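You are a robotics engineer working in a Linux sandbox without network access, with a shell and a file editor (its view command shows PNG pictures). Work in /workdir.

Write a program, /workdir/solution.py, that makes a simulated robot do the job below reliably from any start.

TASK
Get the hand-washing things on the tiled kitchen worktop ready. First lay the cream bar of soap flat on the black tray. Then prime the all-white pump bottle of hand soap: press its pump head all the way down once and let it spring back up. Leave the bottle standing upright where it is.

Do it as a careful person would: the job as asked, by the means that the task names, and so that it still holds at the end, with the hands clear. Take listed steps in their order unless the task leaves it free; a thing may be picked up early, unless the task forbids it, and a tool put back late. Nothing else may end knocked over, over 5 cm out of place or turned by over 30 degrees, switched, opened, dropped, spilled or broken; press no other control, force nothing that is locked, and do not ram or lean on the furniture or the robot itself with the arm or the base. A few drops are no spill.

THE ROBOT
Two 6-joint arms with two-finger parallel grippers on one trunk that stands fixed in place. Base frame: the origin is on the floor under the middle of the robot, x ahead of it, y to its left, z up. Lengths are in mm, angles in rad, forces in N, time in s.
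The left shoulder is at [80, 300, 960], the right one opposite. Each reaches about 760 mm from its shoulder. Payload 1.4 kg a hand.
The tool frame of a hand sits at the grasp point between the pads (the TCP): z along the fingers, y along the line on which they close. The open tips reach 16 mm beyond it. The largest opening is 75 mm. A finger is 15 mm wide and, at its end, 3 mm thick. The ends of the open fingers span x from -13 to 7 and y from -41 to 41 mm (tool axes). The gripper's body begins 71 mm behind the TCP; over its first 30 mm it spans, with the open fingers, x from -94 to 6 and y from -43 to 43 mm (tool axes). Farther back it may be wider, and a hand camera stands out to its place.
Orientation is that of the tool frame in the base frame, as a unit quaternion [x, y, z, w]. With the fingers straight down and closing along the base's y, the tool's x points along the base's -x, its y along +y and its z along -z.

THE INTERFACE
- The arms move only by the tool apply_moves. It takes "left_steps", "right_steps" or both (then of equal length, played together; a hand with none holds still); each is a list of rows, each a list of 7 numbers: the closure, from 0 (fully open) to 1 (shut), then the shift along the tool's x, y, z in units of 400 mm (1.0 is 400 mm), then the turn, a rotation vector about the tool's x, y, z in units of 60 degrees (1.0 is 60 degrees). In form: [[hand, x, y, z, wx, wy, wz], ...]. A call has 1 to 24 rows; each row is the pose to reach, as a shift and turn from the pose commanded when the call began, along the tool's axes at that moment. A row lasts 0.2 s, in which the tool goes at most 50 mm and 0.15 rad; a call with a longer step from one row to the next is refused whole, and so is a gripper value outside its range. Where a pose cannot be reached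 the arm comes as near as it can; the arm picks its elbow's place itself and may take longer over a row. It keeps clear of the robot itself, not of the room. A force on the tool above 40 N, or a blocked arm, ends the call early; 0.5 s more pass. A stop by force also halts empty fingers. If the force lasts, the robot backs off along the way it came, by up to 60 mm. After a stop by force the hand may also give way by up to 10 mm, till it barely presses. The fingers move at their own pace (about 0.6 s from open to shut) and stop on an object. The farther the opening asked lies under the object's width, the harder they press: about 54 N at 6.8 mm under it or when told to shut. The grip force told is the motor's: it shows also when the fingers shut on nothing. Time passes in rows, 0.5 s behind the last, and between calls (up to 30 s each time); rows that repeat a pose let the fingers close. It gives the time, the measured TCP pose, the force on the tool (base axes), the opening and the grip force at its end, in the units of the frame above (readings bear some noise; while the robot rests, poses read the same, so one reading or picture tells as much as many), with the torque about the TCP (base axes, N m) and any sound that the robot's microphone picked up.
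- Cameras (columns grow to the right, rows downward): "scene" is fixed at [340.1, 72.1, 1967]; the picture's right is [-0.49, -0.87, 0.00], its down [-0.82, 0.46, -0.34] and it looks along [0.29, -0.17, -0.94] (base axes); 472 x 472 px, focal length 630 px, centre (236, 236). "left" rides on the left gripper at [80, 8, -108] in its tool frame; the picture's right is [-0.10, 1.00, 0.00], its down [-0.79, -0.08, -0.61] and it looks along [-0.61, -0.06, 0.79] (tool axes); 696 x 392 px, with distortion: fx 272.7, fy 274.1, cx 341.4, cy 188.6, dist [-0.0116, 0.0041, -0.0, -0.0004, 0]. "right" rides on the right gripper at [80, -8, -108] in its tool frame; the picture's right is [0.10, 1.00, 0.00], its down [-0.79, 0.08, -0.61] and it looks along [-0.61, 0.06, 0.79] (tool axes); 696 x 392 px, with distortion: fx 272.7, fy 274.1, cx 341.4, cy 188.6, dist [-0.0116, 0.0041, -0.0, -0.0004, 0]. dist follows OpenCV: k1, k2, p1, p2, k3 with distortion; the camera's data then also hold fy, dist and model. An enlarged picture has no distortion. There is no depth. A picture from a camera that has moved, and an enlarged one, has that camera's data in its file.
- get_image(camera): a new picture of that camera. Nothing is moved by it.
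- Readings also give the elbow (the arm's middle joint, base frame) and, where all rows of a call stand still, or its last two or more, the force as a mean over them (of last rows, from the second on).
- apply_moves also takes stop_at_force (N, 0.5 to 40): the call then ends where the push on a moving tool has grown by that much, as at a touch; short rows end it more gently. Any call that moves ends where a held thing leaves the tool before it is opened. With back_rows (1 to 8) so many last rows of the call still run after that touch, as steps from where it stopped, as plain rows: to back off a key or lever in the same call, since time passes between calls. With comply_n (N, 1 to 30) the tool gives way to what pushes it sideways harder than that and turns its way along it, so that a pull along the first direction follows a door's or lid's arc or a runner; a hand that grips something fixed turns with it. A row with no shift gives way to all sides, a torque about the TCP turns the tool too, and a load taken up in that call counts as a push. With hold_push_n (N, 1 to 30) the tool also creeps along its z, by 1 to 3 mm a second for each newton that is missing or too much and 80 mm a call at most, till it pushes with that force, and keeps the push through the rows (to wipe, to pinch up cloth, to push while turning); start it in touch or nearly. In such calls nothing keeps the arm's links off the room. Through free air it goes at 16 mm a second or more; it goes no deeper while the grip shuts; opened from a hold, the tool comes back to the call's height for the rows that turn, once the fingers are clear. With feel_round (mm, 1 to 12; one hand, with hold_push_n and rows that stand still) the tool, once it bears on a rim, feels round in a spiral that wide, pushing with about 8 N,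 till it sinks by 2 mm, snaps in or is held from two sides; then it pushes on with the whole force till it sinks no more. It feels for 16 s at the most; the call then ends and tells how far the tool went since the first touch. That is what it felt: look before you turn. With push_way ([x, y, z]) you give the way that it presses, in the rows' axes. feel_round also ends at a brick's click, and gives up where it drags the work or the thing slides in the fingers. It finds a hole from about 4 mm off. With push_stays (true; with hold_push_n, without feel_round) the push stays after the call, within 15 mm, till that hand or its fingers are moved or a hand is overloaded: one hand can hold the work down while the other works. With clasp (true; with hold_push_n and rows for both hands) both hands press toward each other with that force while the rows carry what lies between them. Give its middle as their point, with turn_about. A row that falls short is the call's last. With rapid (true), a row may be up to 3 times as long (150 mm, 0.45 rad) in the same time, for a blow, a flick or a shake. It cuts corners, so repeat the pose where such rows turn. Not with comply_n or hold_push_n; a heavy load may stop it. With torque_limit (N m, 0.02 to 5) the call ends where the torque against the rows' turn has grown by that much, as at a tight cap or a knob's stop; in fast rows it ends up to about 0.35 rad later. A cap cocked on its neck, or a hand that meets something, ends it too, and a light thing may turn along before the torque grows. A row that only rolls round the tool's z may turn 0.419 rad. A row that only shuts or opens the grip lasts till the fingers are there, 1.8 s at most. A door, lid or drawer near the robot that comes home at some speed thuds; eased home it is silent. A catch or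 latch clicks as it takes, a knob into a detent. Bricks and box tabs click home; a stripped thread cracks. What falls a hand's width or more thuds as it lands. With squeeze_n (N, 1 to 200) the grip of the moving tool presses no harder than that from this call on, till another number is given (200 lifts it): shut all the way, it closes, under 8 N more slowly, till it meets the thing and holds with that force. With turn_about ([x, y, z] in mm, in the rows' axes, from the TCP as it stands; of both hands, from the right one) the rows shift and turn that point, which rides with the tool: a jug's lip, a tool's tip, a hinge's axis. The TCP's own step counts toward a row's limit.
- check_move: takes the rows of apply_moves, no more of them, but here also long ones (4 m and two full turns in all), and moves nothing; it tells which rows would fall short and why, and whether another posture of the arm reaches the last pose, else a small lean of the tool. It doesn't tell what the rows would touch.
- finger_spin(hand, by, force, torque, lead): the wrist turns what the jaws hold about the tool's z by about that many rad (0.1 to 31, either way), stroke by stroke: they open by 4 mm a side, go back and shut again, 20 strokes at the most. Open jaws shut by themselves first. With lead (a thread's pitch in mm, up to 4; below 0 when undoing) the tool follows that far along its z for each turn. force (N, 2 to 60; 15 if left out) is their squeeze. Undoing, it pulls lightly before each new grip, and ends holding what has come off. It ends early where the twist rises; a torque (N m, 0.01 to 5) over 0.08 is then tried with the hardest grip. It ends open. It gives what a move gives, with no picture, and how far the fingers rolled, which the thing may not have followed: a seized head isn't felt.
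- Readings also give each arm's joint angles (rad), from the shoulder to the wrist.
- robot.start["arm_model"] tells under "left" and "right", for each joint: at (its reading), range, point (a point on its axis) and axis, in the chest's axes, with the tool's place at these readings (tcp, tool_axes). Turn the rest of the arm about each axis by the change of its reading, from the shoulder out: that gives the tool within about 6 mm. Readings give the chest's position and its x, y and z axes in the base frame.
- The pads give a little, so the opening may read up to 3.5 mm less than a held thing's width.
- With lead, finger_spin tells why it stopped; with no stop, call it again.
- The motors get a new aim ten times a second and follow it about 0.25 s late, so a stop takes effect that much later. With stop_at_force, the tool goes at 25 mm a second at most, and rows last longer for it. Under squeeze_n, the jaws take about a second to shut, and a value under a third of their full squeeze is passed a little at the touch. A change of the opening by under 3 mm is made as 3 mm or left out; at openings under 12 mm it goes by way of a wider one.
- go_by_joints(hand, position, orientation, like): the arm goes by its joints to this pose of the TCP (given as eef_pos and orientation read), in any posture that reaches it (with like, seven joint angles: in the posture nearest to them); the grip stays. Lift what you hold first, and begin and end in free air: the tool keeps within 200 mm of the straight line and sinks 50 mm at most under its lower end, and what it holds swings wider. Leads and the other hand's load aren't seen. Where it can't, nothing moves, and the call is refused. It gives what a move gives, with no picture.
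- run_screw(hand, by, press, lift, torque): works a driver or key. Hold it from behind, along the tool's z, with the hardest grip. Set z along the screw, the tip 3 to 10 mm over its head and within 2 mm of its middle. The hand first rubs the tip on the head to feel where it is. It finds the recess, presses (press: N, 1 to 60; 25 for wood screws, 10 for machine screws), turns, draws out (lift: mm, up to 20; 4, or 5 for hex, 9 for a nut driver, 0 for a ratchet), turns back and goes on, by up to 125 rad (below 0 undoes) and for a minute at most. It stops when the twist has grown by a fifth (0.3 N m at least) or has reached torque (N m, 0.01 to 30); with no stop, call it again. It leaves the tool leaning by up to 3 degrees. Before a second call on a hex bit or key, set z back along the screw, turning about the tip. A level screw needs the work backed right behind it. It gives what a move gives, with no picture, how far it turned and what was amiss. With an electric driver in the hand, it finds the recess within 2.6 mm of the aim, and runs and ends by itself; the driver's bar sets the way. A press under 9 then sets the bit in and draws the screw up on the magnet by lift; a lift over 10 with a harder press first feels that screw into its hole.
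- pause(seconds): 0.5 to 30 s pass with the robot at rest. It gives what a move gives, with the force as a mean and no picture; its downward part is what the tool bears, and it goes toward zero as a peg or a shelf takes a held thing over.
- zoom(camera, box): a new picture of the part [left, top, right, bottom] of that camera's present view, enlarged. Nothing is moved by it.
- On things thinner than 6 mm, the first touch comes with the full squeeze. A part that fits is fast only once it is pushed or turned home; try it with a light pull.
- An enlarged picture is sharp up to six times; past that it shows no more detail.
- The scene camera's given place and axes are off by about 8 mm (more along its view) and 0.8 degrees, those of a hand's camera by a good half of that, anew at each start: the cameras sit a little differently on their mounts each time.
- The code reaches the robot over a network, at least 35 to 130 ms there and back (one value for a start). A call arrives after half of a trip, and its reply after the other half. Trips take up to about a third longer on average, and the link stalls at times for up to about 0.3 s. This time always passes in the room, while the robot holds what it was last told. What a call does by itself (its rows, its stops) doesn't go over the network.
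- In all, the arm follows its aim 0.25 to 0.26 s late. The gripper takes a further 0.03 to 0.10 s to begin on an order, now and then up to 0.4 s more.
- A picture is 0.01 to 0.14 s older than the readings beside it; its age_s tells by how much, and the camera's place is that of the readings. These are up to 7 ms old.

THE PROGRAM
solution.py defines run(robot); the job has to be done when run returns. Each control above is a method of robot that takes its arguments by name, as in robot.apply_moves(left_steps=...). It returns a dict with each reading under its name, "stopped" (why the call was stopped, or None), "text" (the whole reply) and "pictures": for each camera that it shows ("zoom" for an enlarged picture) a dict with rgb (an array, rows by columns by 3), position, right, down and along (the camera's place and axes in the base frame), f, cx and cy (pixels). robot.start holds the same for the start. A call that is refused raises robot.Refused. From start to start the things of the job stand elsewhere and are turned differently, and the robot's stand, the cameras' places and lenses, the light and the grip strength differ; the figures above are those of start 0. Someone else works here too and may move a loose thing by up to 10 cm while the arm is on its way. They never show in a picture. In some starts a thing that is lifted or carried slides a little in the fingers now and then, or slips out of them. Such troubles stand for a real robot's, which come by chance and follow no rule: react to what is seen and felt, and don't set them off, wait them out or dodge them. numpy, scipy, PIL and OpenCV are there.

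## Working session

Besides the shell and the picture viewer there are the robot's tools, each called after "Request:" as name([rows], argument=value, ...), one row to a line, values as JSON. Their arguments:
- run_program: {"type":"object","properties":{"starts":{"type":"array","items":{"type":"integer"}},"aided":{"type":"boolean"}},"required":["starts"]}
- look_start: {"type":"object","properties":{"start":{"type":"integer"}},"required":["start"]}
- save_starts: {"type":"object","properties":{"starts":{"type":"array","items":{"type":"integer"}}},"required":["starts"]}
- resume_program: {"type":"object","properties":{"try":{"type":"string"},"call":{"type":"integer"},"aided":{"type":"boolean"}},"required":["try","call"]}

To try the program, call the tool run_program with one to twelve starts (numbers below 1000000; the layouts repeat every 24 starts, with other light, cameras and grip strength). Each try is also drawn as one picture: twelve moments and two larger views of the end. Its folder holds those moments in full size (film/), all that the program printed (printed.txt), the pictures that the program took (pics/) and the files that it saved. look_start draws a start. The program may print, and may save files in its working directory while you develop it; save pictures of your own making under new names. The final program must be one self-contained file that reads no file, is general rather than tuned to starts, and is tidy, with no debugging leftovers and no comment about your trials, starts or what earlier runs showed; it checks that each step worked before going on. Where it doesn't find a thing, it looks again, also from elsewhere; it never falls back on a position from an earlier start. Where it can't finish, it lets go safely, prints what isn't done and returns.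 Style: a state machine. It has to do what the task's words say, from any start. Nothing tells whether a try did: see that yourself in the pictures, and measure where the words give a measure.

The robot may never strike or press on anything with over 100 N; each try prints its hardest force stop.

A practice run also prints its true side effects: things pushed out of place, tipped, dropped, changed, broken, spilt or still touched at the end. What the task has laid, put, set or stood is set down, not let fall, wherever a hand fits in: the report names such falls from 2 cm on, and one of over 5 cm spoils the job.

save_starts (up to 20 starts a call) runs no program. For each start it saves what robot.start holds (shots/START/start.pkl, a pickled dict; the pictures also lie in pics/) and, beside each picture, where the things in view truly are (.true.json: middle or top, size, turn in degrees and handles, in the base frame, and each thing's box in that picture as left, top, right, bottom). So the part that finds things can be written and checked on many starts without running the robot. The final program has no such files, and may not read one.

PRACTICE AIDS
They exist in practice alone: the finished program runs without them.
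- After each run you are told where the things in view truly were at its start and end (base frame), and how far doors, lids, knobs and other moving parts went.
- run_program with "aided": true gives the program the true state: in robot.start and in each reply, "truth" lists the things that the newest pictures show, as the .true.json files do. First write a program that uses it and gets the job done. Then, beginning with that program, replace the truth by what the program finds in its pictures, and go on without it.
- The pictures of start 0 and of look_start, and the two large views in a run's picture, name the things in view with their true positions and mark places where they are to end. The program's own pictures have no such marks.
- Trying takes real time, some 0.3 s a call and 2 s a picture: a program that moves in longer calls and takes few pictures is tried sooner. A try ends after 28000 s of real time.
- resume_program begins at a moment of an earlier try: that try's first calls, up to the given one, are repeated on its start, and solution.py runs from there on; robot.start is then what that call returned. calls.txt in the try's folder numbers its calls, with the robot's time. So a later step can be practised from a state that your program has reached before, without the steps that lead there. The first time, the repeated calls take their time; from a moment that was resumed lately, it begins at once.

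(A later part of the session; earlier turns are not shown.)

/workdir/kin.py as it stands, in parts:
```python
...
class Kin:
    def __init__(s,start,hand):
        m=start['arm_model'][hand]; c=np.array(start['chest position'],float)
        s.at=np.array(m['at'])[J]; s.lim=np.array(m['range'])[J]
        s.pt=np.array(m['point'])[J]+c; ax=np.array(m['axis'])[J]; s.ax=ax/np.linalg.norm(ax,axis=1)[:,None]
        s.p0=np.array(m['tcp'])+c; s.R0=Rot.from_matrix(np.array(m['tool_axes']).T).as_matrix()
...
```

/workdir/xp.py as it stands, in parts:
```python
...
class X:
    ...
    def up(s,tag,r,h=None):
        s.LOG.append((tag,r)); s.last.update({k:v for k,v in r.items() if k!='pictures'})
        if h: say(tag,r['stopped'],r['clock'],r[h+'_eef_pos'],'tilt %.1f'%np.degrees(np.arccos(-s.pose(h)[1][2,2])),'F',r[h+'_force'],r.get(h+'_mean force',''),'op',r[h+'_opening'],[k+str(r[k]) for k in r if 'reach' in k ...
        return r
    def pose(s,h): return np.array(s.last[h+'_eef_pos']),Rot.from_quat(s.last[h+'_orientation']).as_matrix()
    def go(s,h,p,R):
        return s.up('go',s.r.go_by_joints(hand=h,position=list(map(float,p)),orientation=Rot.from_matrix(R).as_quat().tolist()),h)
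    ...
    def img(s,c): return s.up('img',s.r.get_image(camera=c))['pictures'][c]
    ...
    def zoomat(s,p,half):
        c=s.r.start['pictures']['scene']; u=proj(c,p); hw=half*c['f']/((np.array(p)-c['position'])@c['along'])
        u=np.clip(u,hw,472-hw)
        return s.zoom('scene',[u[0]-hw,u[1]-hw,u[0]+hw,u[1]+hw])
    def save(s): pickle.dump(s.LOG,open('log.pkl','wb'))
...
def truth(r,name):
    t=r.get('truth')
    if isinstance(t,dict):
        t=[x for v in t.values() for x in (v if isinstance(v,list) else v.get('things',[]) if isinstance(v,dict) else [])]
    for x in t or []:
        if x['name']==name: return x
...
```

View /workdir/view/a.png

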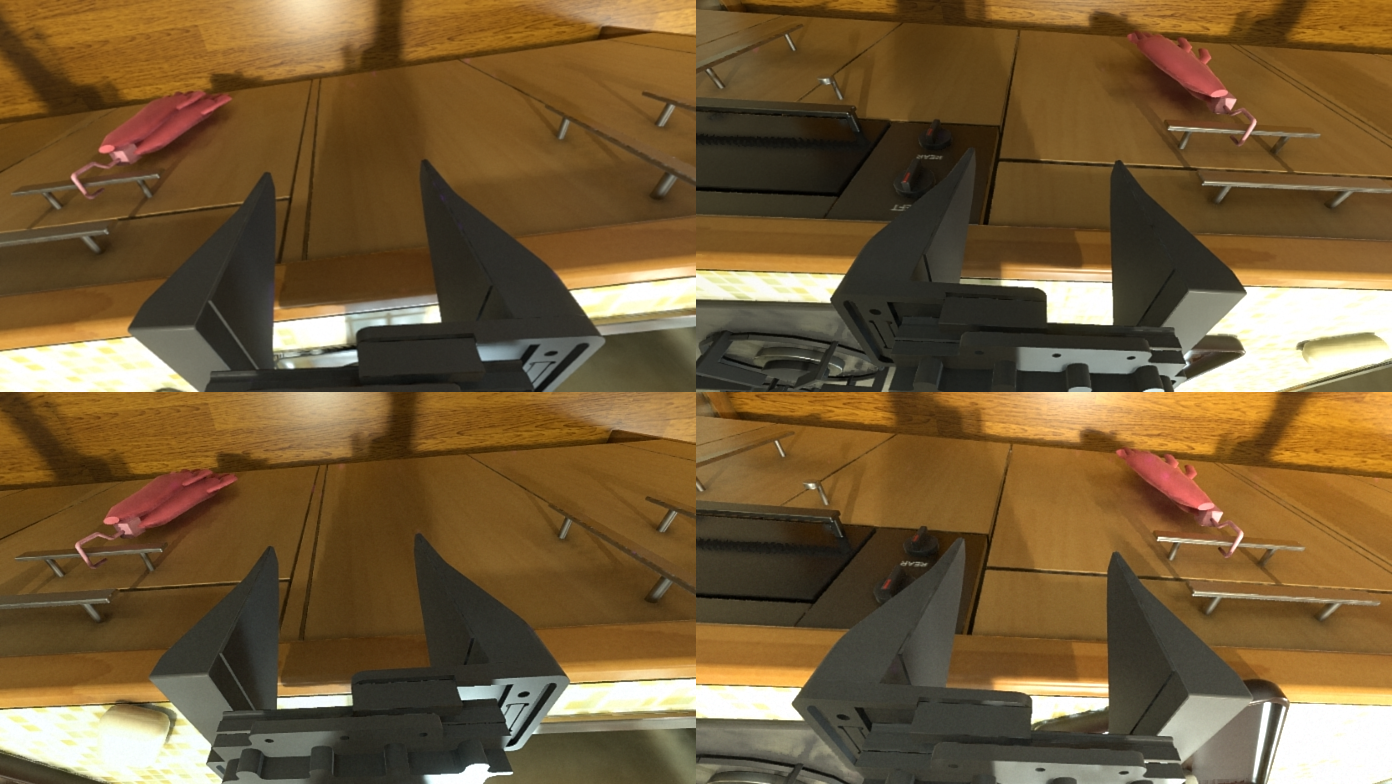

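View /workdir/view/m1.png

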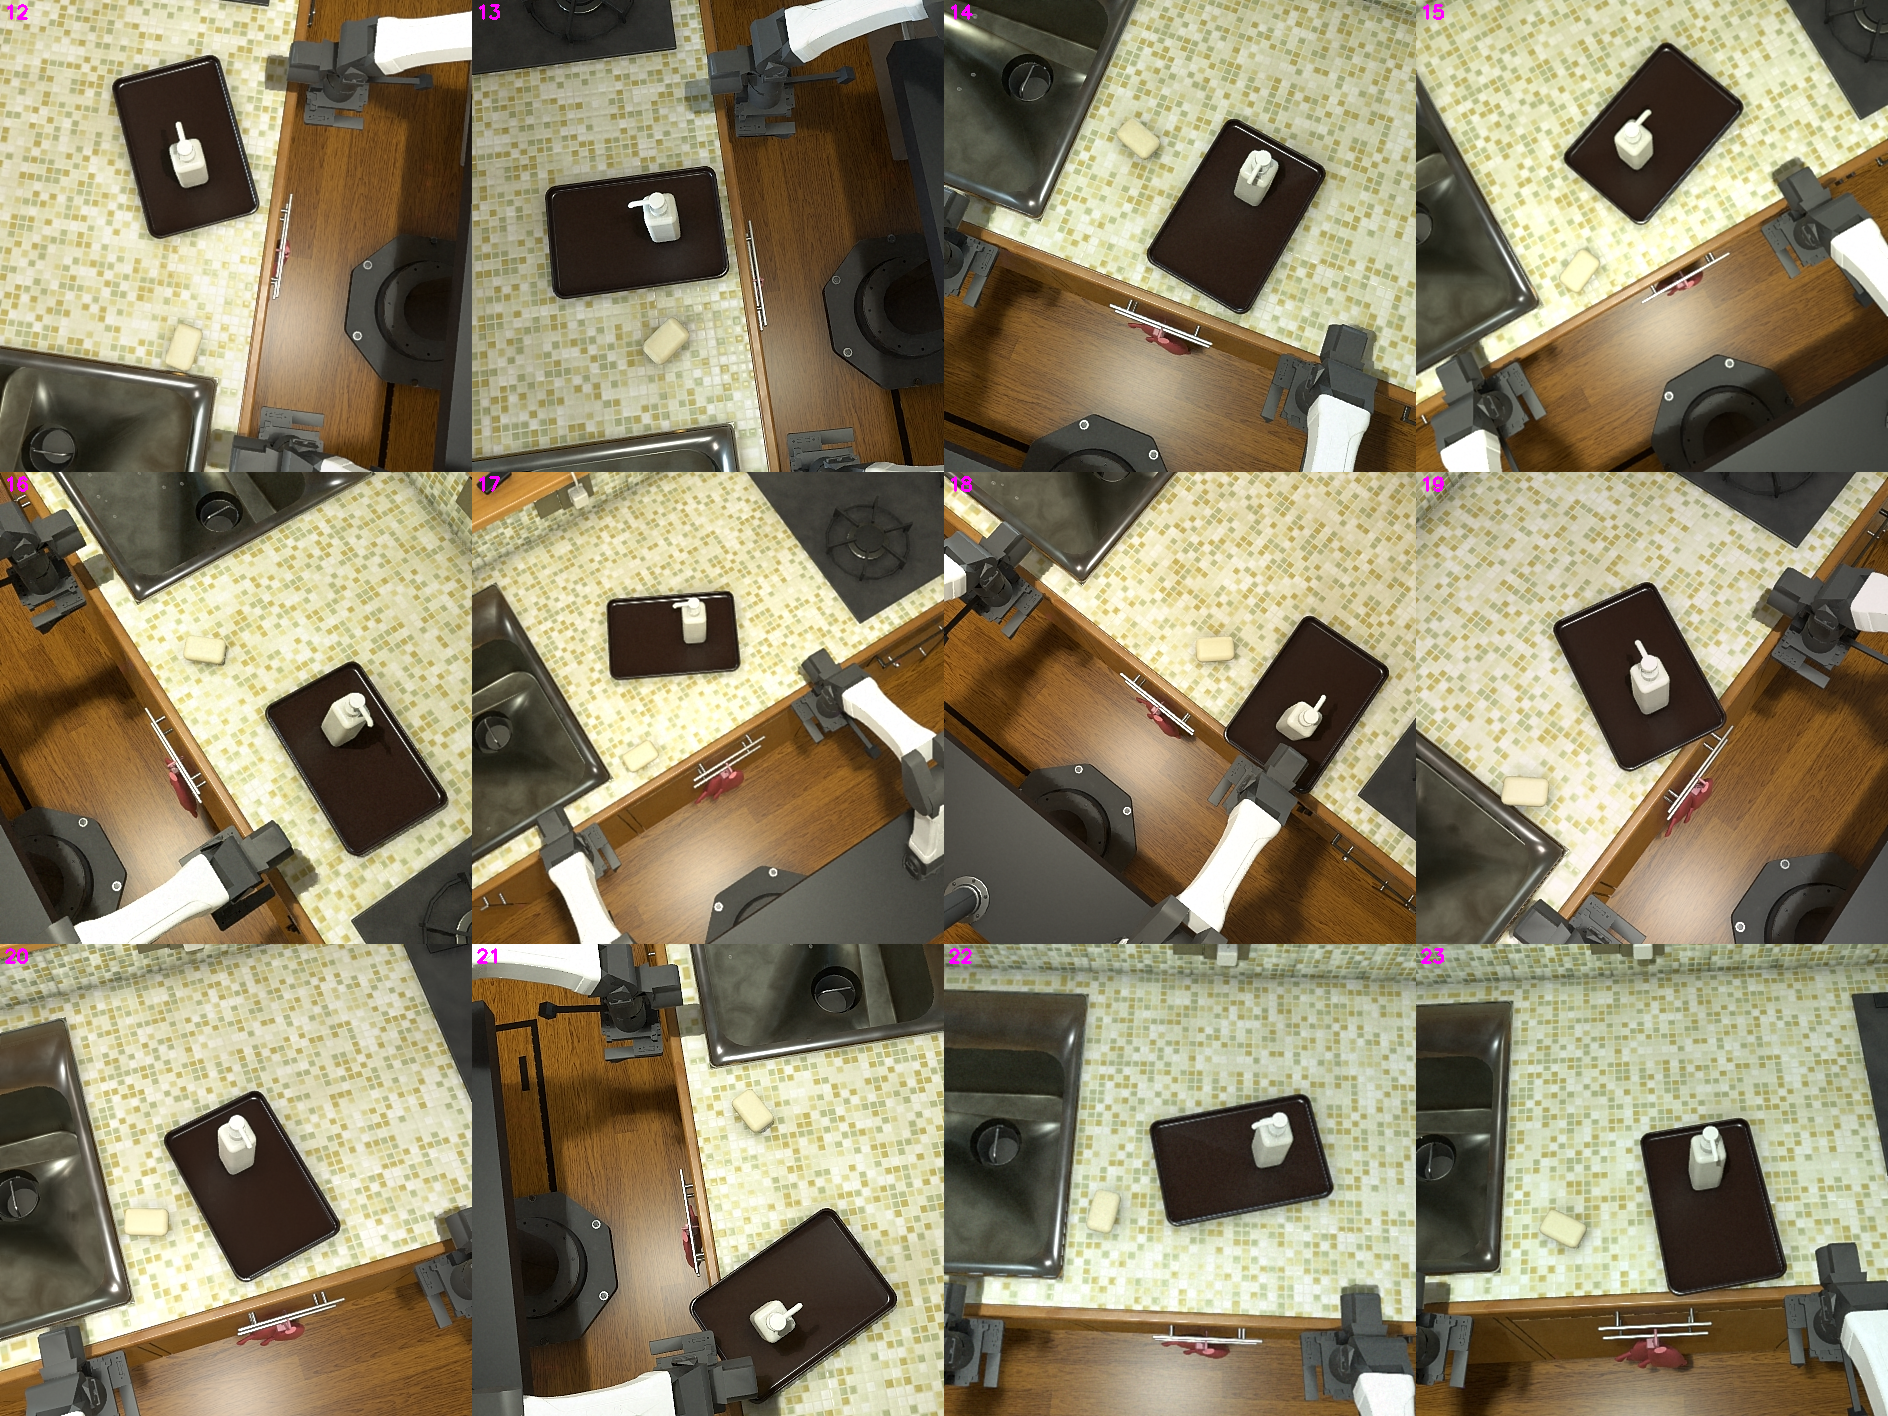

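```bash
mkdir -p /workdir/parts && cd /workdir && python3 - <<'E'
import json
for s in range(20,40):
    T=json.load(open(f'/workdir/shots/{s}/pics/000_scene.true.json'))['things']
    if s<24: print(s,[(t['name'],t.get('centre'),t.get('yaw')) for t in T if not any(w in t['name'] for w in('drawer','door','knob','tea'))])
    else: print(s,[t['name'] for t in T if not any(w in t['name'] for w in('drawer','door','knob','tea'))], [ (t['centre'],t['yaw']) for t in T if t['name']=='bar of soap'])
E
cat > parts/p1_base.py <<'E'
"""Lay the bar of soap flat on the tray, then prime the pump bottle with one full stroke.

Places are kept in the frame of the overhead camera. Each arm is tied to that frame by
finding the worktop's tile pattern in its own camera. Lengths are in mm, angles in rad.
"""
import copy
import itertools
from dataclasses import dataclass

import cv2
import numpy as np
from scipy.optimize import least_squares, minimize
from scipy.spatial.transform import Rotation

DEG = np.pi / 180
UP = np.array([0.0, 0.0, 1.0])

# The worktop and the things on it.
TOP = 880.0
FRONT = 520.0
SOAP_HALF = np.array([37.5, 24.0])
SOAP_HEIGHT = 24.0
SOAP_CORNER = 10.0
TRAY_HALF = np.array([150.0, 100.0])
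TRAY_CORNER = 18.0
TRAY_FLOOR = TOP + 5
TRAY_RIM = TOP + 18
BOTTLE_HALF = np.array([25.0, 25.0])
BOTTLE_SHOULDER = TRAY_FLOOR + 120
PUMP_TOP = TRAY_FLOOR + 172
PUMP_STROKE = 13.0

# The arm: links from the shoulder to the wrist, and places in the tool frame.
LINKS = np.array([[0.0, 0.0, 264.0], [-60.0, 0.0, 245.0], [0.0, 0.0, 74.0]])
SHOULDER = np.array([20.0, 0.0, 0.0])
WRIST_TO_TCP = np.array([44.0, 0.0, 166.0])
STIFFNESS = np.array([80e3, 80e3, 80e3, 10e3, 10e3, 10e3])  # N mm / rad
TIP = np.array([3.0, 0.0, 16.0])
OPENING = 75.0


class Trouble(Exception):
    """A step did not work out."""


# ---------------------------------------------------------------- geometry

def turn(axis, angle):
    """Rotation matrices about the x (0), y (1) or z (2) axis."""
    angle = np.asarray(angle, float)
    i, j = (axis + 1) % 3, (axis + 2) % 3
    R = np.zeros(angle.shape + (3, 3))
    R[..., axis, axis] = 1
    R[..., i, i] = R[..., j, j] = np.cos(angle)
    R[..., j, i] = np.sin(angle)
    R[..., i, j] = -np.sin(angle)
    return R


def apply(R, v):
    return np.einsum('...ij,...j->...i', R, v)


def transposed(R):
    return np.swapaxes(R, -1, -2)


def matrix(rotvec):
    rotvec = np.asarray(rotvec, float)
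    return Rotation.from_rotvec(rotvec.reshape(-1, 3)).as_matrix().reshape(rotvec.shape + (3,))


def rotvec(R):
    return Rotation.from_matrix(R.reshape(-1, 3, 3)).as_rotvec().reshape(R.shape[:-1])


def attitude(heading, tilt, roll=0.0):
    """Tool axes for fingers that lean by tilt from straight down toward heading."""
    return turn(2, heading) @ turn(1, np.pi - np.asarray(tilt)) @ turn(2, roll)


def level(heading):
    """The level unit vector with this heading."""
    heading = np.asarray(heading, float)
    return np.stack([np.cos(heading), np.sin(heading), 0 * heading], -1)


def half_turns(angle):
    """The angle less whole half turns, between -90 and 90 degrees."""
    return (angle + np.pi / 2) % np.pi - np.pi / 2


def combinations(*values):
    """All combinations of the values, as one flat array for each."""
    return [a.ravel() for a in np.meshgrid(*values, indexing='ij')]


def local(place, points):
    """Level coordinates of points along and across a thing at place = (x, y, yaw)."""
    place = np.asarray(place, float)
    d = points[..., :2] - place[..., :2]
    c, s = np.cos(place[..., 2]), np.sin(place[..., 2])
    return np.stack([c * d[..., 0] + s * d[..., 1], c * d[..., 1] - s * d[..., 0]], -1)


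def placed(place, points):
    """Points given relative to a thing at place = (x, y, yaw), in the base frame."""
    place = np.asarray(place, float)
    return apply(turn(2, place[..., 2]), points) + place * [1, 1, 0]


def outside(uv, half, corner):
    """Signed distance from a rectangle with rounded corners."""
    d = np.abs(uv) - half + corner
    return np.linalg.norm(np.maximum(d, 0), axis=-1) + np.minimum(d.max(-1), 0) - corner


def outline(half, corner, z=0.0, steps=4):
    """Corner points of a level rectangle with rounded corners."""
    arcs = []
    for k, sign in enumerate(([1, 1], [-1, 1], [-1, -1], [1, -1])):
        arc = corner * level((k + np.linspace(0, 1, steps)) * np.pi / 2)
        arcs.append(arc + np.r_[(half - corner) * sign, z])
    return np.concatenate(arcs)


class Kinematics:
    """Closed-form model of one arm; all joint angles are zero when it points straight up."""
    JOINTS = [0, 1, 3, 4, 5, 6]
    ZERO = np.array([0, 0, 0, 0, np.pi / 2, 0])
    STRAIGHT = np.arctan2(-LINKS[1, 0], LINKS[1, 2])

    def __init__(self, start, hand):
        model = start['arm_model'][hand]
        mirror = np.sign(model['axis'][0][2])
        self.sign = np.array([mirror, 1, 1, 1, mirror, mirror])
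        self.base = np.r_[model['point'][0][:2], model['point'][1][2]] + start['chest position']
        ends = [self.angles(end) for end in np.transpose(model['range'])]
        self.low, self.high = np.min(ends, 0), np.max(ends, 0)
        self.low[2] = self.STRAIGHT

    def angles(self, readings):
        return (np.asarray(readings)[self.JOINTS] - self.ZERO) * self.sign

    def chain(self, q):
        """Tool place and axes, and a point on each joint's axis with its direction."""
        yaw = turn(2, q[..., 0])
        points = [np.broadcast_to(self.base, q.shape[:-1] + (3,)), self.base + yaw @ SHOULDER]
        for link, pitch in zip(LINKS, np.moveaxis(np.cumsum(q[..., 1:4], -1), -1, 0)):
            frame = yaw @ turn(1, pitch)
            points.append(points[-1] + frame @ link)
        R = frame @ turn(0, q[..., 4]) @ turn(2, q[..., 5])
        axes = [yaw[..., 2]] + 3 * [yaw[..., 1]] + [frame[..., 0], R[..., 2]]
        return points[-1] + R @ WRIST_TO_TCP, R, np.stack(points + points[-1:], -2), np.stack(axes, -2)

    def forward(self, q):
        return self.chain(q)[:2]

    def jacobian(self, q, point=np.zeros(3)):
        p, R, points, axes = self.chain(q)
        lever = (p + R @ point)[..., None, :] - points
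        return transposed(np.concatenate([np.cross(axes, lever), axes], -1))

    def inverse(self, p, R):
        """Joint angles for a tool pose, with the elbow up; straight where it is too far."""
        wrist = p - R @ WRIST_TO_TCP - self.base
        yaw = np.arctan2(wrist[..., 1], wrist[..., 0])
        M = turn(2, -yaw) @ R
        pitch = np.arctan2(M[..., 0, 2], M[..., 2, 2]) % (2 * np.pi)
        swing = -np.arcsin(np.clip(M[..., 1, 2], -1, 1))
        roll = np.arctan2(M[..., 1, 0], M[..., 1, 1])
        out = np.hypot(wrist[..., 0], wrist[..., 1]) - SHOULDER[0] - LINKS[2, 2] * np.sin(pitch)
        rise = wrist[..., 2] - LINKS[2, 2] * np.cos(pitch)
        upper, fore = np.linalg.norm(LINKS[:2], axis=1)
        bend = np.arccos(np.clip((out ** 2 + rise ** 2 - upper ** 2 - fore ** 2) / (2 * upper * fore), -1, 1))
        shoulder = np.arctan2(out, rise) - np.arctan2(fore * np.sin(bend), upper + fore * np.cos(bend))
        elbow = bend + self.STRAIGHT
        return np.stack([yaw, shoulder, elbow, pitch - shoulder - elbow, swing, roll], -1)

    def slack(self, q):
        """How far the joints are from their limits and the elbow from straight."""
        return np.minimum(q - self.low, self.high - q).min(-1)

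    def bearing(self, p):
        return np.arctan2(p[..., 1] - self.base[1], p[..., 0] - self.base[0])

    def distance(self, p):
        return np.linalg.norm(p[..., :2] - self.base[:2], axis=-1)
E
python3 - <<'E'
import pickle,numpy as np
exec(open('/workdir/parts/p1_base.py').read())
np.set_printoptions(precision=3,suppress=True,linewidth=200)
L=pickle.load(open('/workdir/runs/012_start0/log.pkl','rb')); st=L[0][1]
for h in('left','right'):
    K=Kinematics(st,h); print(K.base,K.low,K.high); e=[];e2=[]
    for t,r in L:
        if h+'_eef_pos' in r:
            q=K.angles(r[h+'_joint angles']); p,R=K.forward(q); Rm=Rotation.from_quat(r[h+'_orientation']).as_matrix()
            e.append(np.r_[p-r[h+'_eef_pos'],rotvec(R@Rm.T)/DEG]); e2.append(K.inverse(np.array(r[h+'_eef_pos']),Rm)-q)
    print(np.mean(e,0),np.abs(e).max(0),np.abs(e2).max(0))
K=Kinematics(st,'right')
print(attitude(0,0),attitude(0,.5))
for z,t in((1112+10,83),(1063,66)):
  for x in (735,746): print(K.inverse(np.array([x,-152,z]),attitude(.213,t*DEG)))
for r,z,t in((300,980,30),(330,1000,45),(300,1000,45),(330,1080,45),(330,1080,85),(380,1080,85)): q=K.inverse(K.base*[1,1,0]+[r,0,z],attitude(0,t*DEG)); print(r,z,t,q,K.slack(q),K.chain(q)[2][2:5].ravel())
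E
```

```text
20 [('bar of soap', [691.0, 161.0, 892.0], 72.0), ('hand soap pump', [750.0, -19.0, 1050.0], None), ('lacquer tray', [709.0, -28.0, 889.0], 12.0)]
21 [('bar of soap', [626.0, 120.0, 892.0], -63.0), ('hand soap pump', [596.0, -238.0, 1051.0], None), ('hand soap bottle', [588.0, -241.0, 958.0], 115.0), ('lacquer tray', [633.0, -220.0, 890.0], -155.0)]
22 [('bar of soap', [688.0, 101.0, 892.0], -12.0), ('hand soap pump', [804.0, -177.0, 1050.0], None), ('lacquer tray', [794.0, -136.0, 889.0], -77.0), ('hand soap bottle', [806.0, -185.0, 957.0], -166.0)]
23 [('bar of soap', [635.0, 108.0, 892.0], -119.0), ('hand soap pump', [712.0, -139.0, 1051.0], None), ('lacquer tray', [670.0, -145.0, 890.0], 8.0), ('hand soap bottle', [720.0, -138.0, 957.0], -82.0)]
24 ['bar of soap', 'hand soap pump', 'lacquer tray', 'hand soap bottle'] [([654.0, 75.0, 892.0], -56.0)]
25 ['bar of soap', 'hand soap pump', 'hand soap bottle', 'lacquer tray'] [([548.0, 132.0, 893.0], -11.0)]
26 ['bar of soap', 'hand soap pump', 'lacquer tray', 'hand soap bottle'] [([627.0, 86.0, 892.0], -134.0)]
27 ['bar of soap', 'hand soap pump', 'hand soap bottle', 'lacquer tray'] [([633.0, 73.0, 892.0], 159.0)]
28 ['bar of soap', 'hand soap pump', 'lacquer tray', 'hand soap bottle'] [([648.0, 49.0, 892.0], 23.0)]
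29 ['bar of soap', 'hand soap pump', 'lacquer tray', 'hand soap bottle'] [([551.0, 111.0, 893.0], 147.0)]
30 ['bar of soap', 'hand soap pump', 'hand soap bottle', 'lacquer tray'] [([663.0, 4.0, 892.0], -63.0)]
31 ['bar of soap', 'hand soap pump', 'hand soap bottle', 'lacquer tray'] [([662.0, 118.0, 892.0], -5.0)]
32 ['bar of soap', 'hand soap pump', 'lacquer tray', 'hand soap bottle'] [([769.0, 171.0, 892.0], -94.0)]
33 ['bar of soap', 'hand soap pump', 'lacquer tray', 'hand soap bottle'] [([769.0, -13.0, 892.0], -118.0)]
34 ['bar of soap', 'hand soap pump', 'hand soap bottle', 'lacquer tray'] [([688.0, 63.0, 892.0], 122.0)]
35 ['bar of soap', 'hand soap pump', 'lacquer tray', 'hand soap bottle'] [([679.0, 39.0, 892.0], 127.0)]
36 ['bar of soap', 'hand soap pump', 'lacquer tray', 'hand soap bottle'] [([632.0, 170.0, 892.0], 79.0)]
37 ['bar of soap', 'hand soap pump', 'hand soap bottle', 'lacquer tray'] [([658.0, 71.0, 892.0], 37.0)]
38 ['bar of soap', 'hand soap pump', 'lacquer tray', 'hand soap bottle'] [([765.0, 109.0, 892.0], -111.0)]
39 ['bar of soap', 'hand soap pump', 'lacquer tray', 'hand soap bottle'] [([587.0, 75.0, 892.0], 114.0)]
[ 60.  300.  959.8] [-3.019 -1.536  0.24  -1.536 -1.536 -2.059] [2.583 2.059 3.054 1.536 1.536 2.059]
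[ 0.113  0.035  0.089  0.014 -0.053 -0.002] [0.608 0.506 0.729 0.104 0.207 0.141] [0.001 0.004 0.007 0.004 0.003 0.002]
[  60.  -300.   959.8] [-2.583 -1.536  0.24  -1.536 -1.536 -2.059] [3.019 2.059 3.054 1.536 1.536 2.059]
[-0.326  0.094  0.016 -0.003  0.055  0.005] [0.663 0.683 0.695 0.133 0.212 0.144] [0.001 0.023 0.046 0.023 0.004 0.003]
[[-1.  0.  0.]
 [ 0.  1.  0.]
 [-0.  0. -1.]] [[-0.878  0.     0.479]
 [ 0.     1.     0.   ]
 [-0.479  0.    -0.878]]
[0.217 0.813 0.784 0.096 0.004 0.   ]
[ 0.212  0.901  0.624  0.168 -0.001 -0.   ]
[0.217 1.097 0.24  0.653 0.003 0.001]
[ 0.212  1.106  0.24   0.644 -0.001 -0.   ]
300 980 30 [ 0.    -0.206  2.05   0.774 -0.     0.   ] 0.76206428860862 [  26.004 -300.    1218.219  278.105 -300.    1209.846  315.105 -300.    1145.76 ]
330 1000 45 [ 0.    -0.31   2.162  0.504 -0.     0.   ] 0.8919017291707565 [  -0.62  -300.    1211.189  251.407 -300.    1200.818  303.733 -300.    1148.492]
300 1000 45 [ 0.    -0.433  2.239  0.551 -0.     0.   ] 0.8157137563875674 [ -30.829 -300.    1199.41   221.407 -300.    1200.818  273.733 -300.    1148.492]
330 1080 45 [ 0.    -0.275  1.818  0.814 -0.     0.   ] 0.7219621320438196 [   8.218 -300.    1213.854  251.407 -300.    1280.818  303.733 -300.    1228.492]
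330 1080 85 [ 0.    -0.736  2.59  -0.195 -0.     0.   ] 0.46481299172702384 [ -97.265 -300.    1155.435  154.748 -300.    1144.75   228.467 -300.    1138.3  ]
380 1080 85 [ 0.    -0.483  2.489 -0.348 -0.     0.   ] 0.5652146203504484 [ -42.728 -300.    1193.539  204.748 -300.    1144.75   278.467 -300.    1138.3  ]
```

```bash
cd /workdir && cat > solution.py <<'E'
import sys
sys.path.insert(0,'/workdir')
from xp import *
import importlib.util
def run(robot):
    x=X(robot)
    rows=[[0,0,0,-k*20/400,0,0,0] for k in (1,2,3,4)]
    x.up('lift',robot.apply_moves(left_steps=rows,right_steps=rows))
    for h,s in(('left',1),('right',-1)):
        az=s*10; p=np.array([60+310*np.cos(np.radians(az)),s*300+310*np.sin(np.radians(az)),1000])
        x.go(h,p,pose(az,35))
    x.img('scene'); x.img('left'); x.img('right')
    for cx in(620,820):
        for cy in(-270,-30,210): x.zoomat([cx,cy,880],150)
    c=truth(robot.start,'bar of soap')['centre']; x.zoomat(c,80)
    c=np.array(truth(robot.start,'hand soap pump')['handles'][0])-[0,0,70]; x.zoomat(c,90)
    x.save()
E
```

```text
(no output)
```

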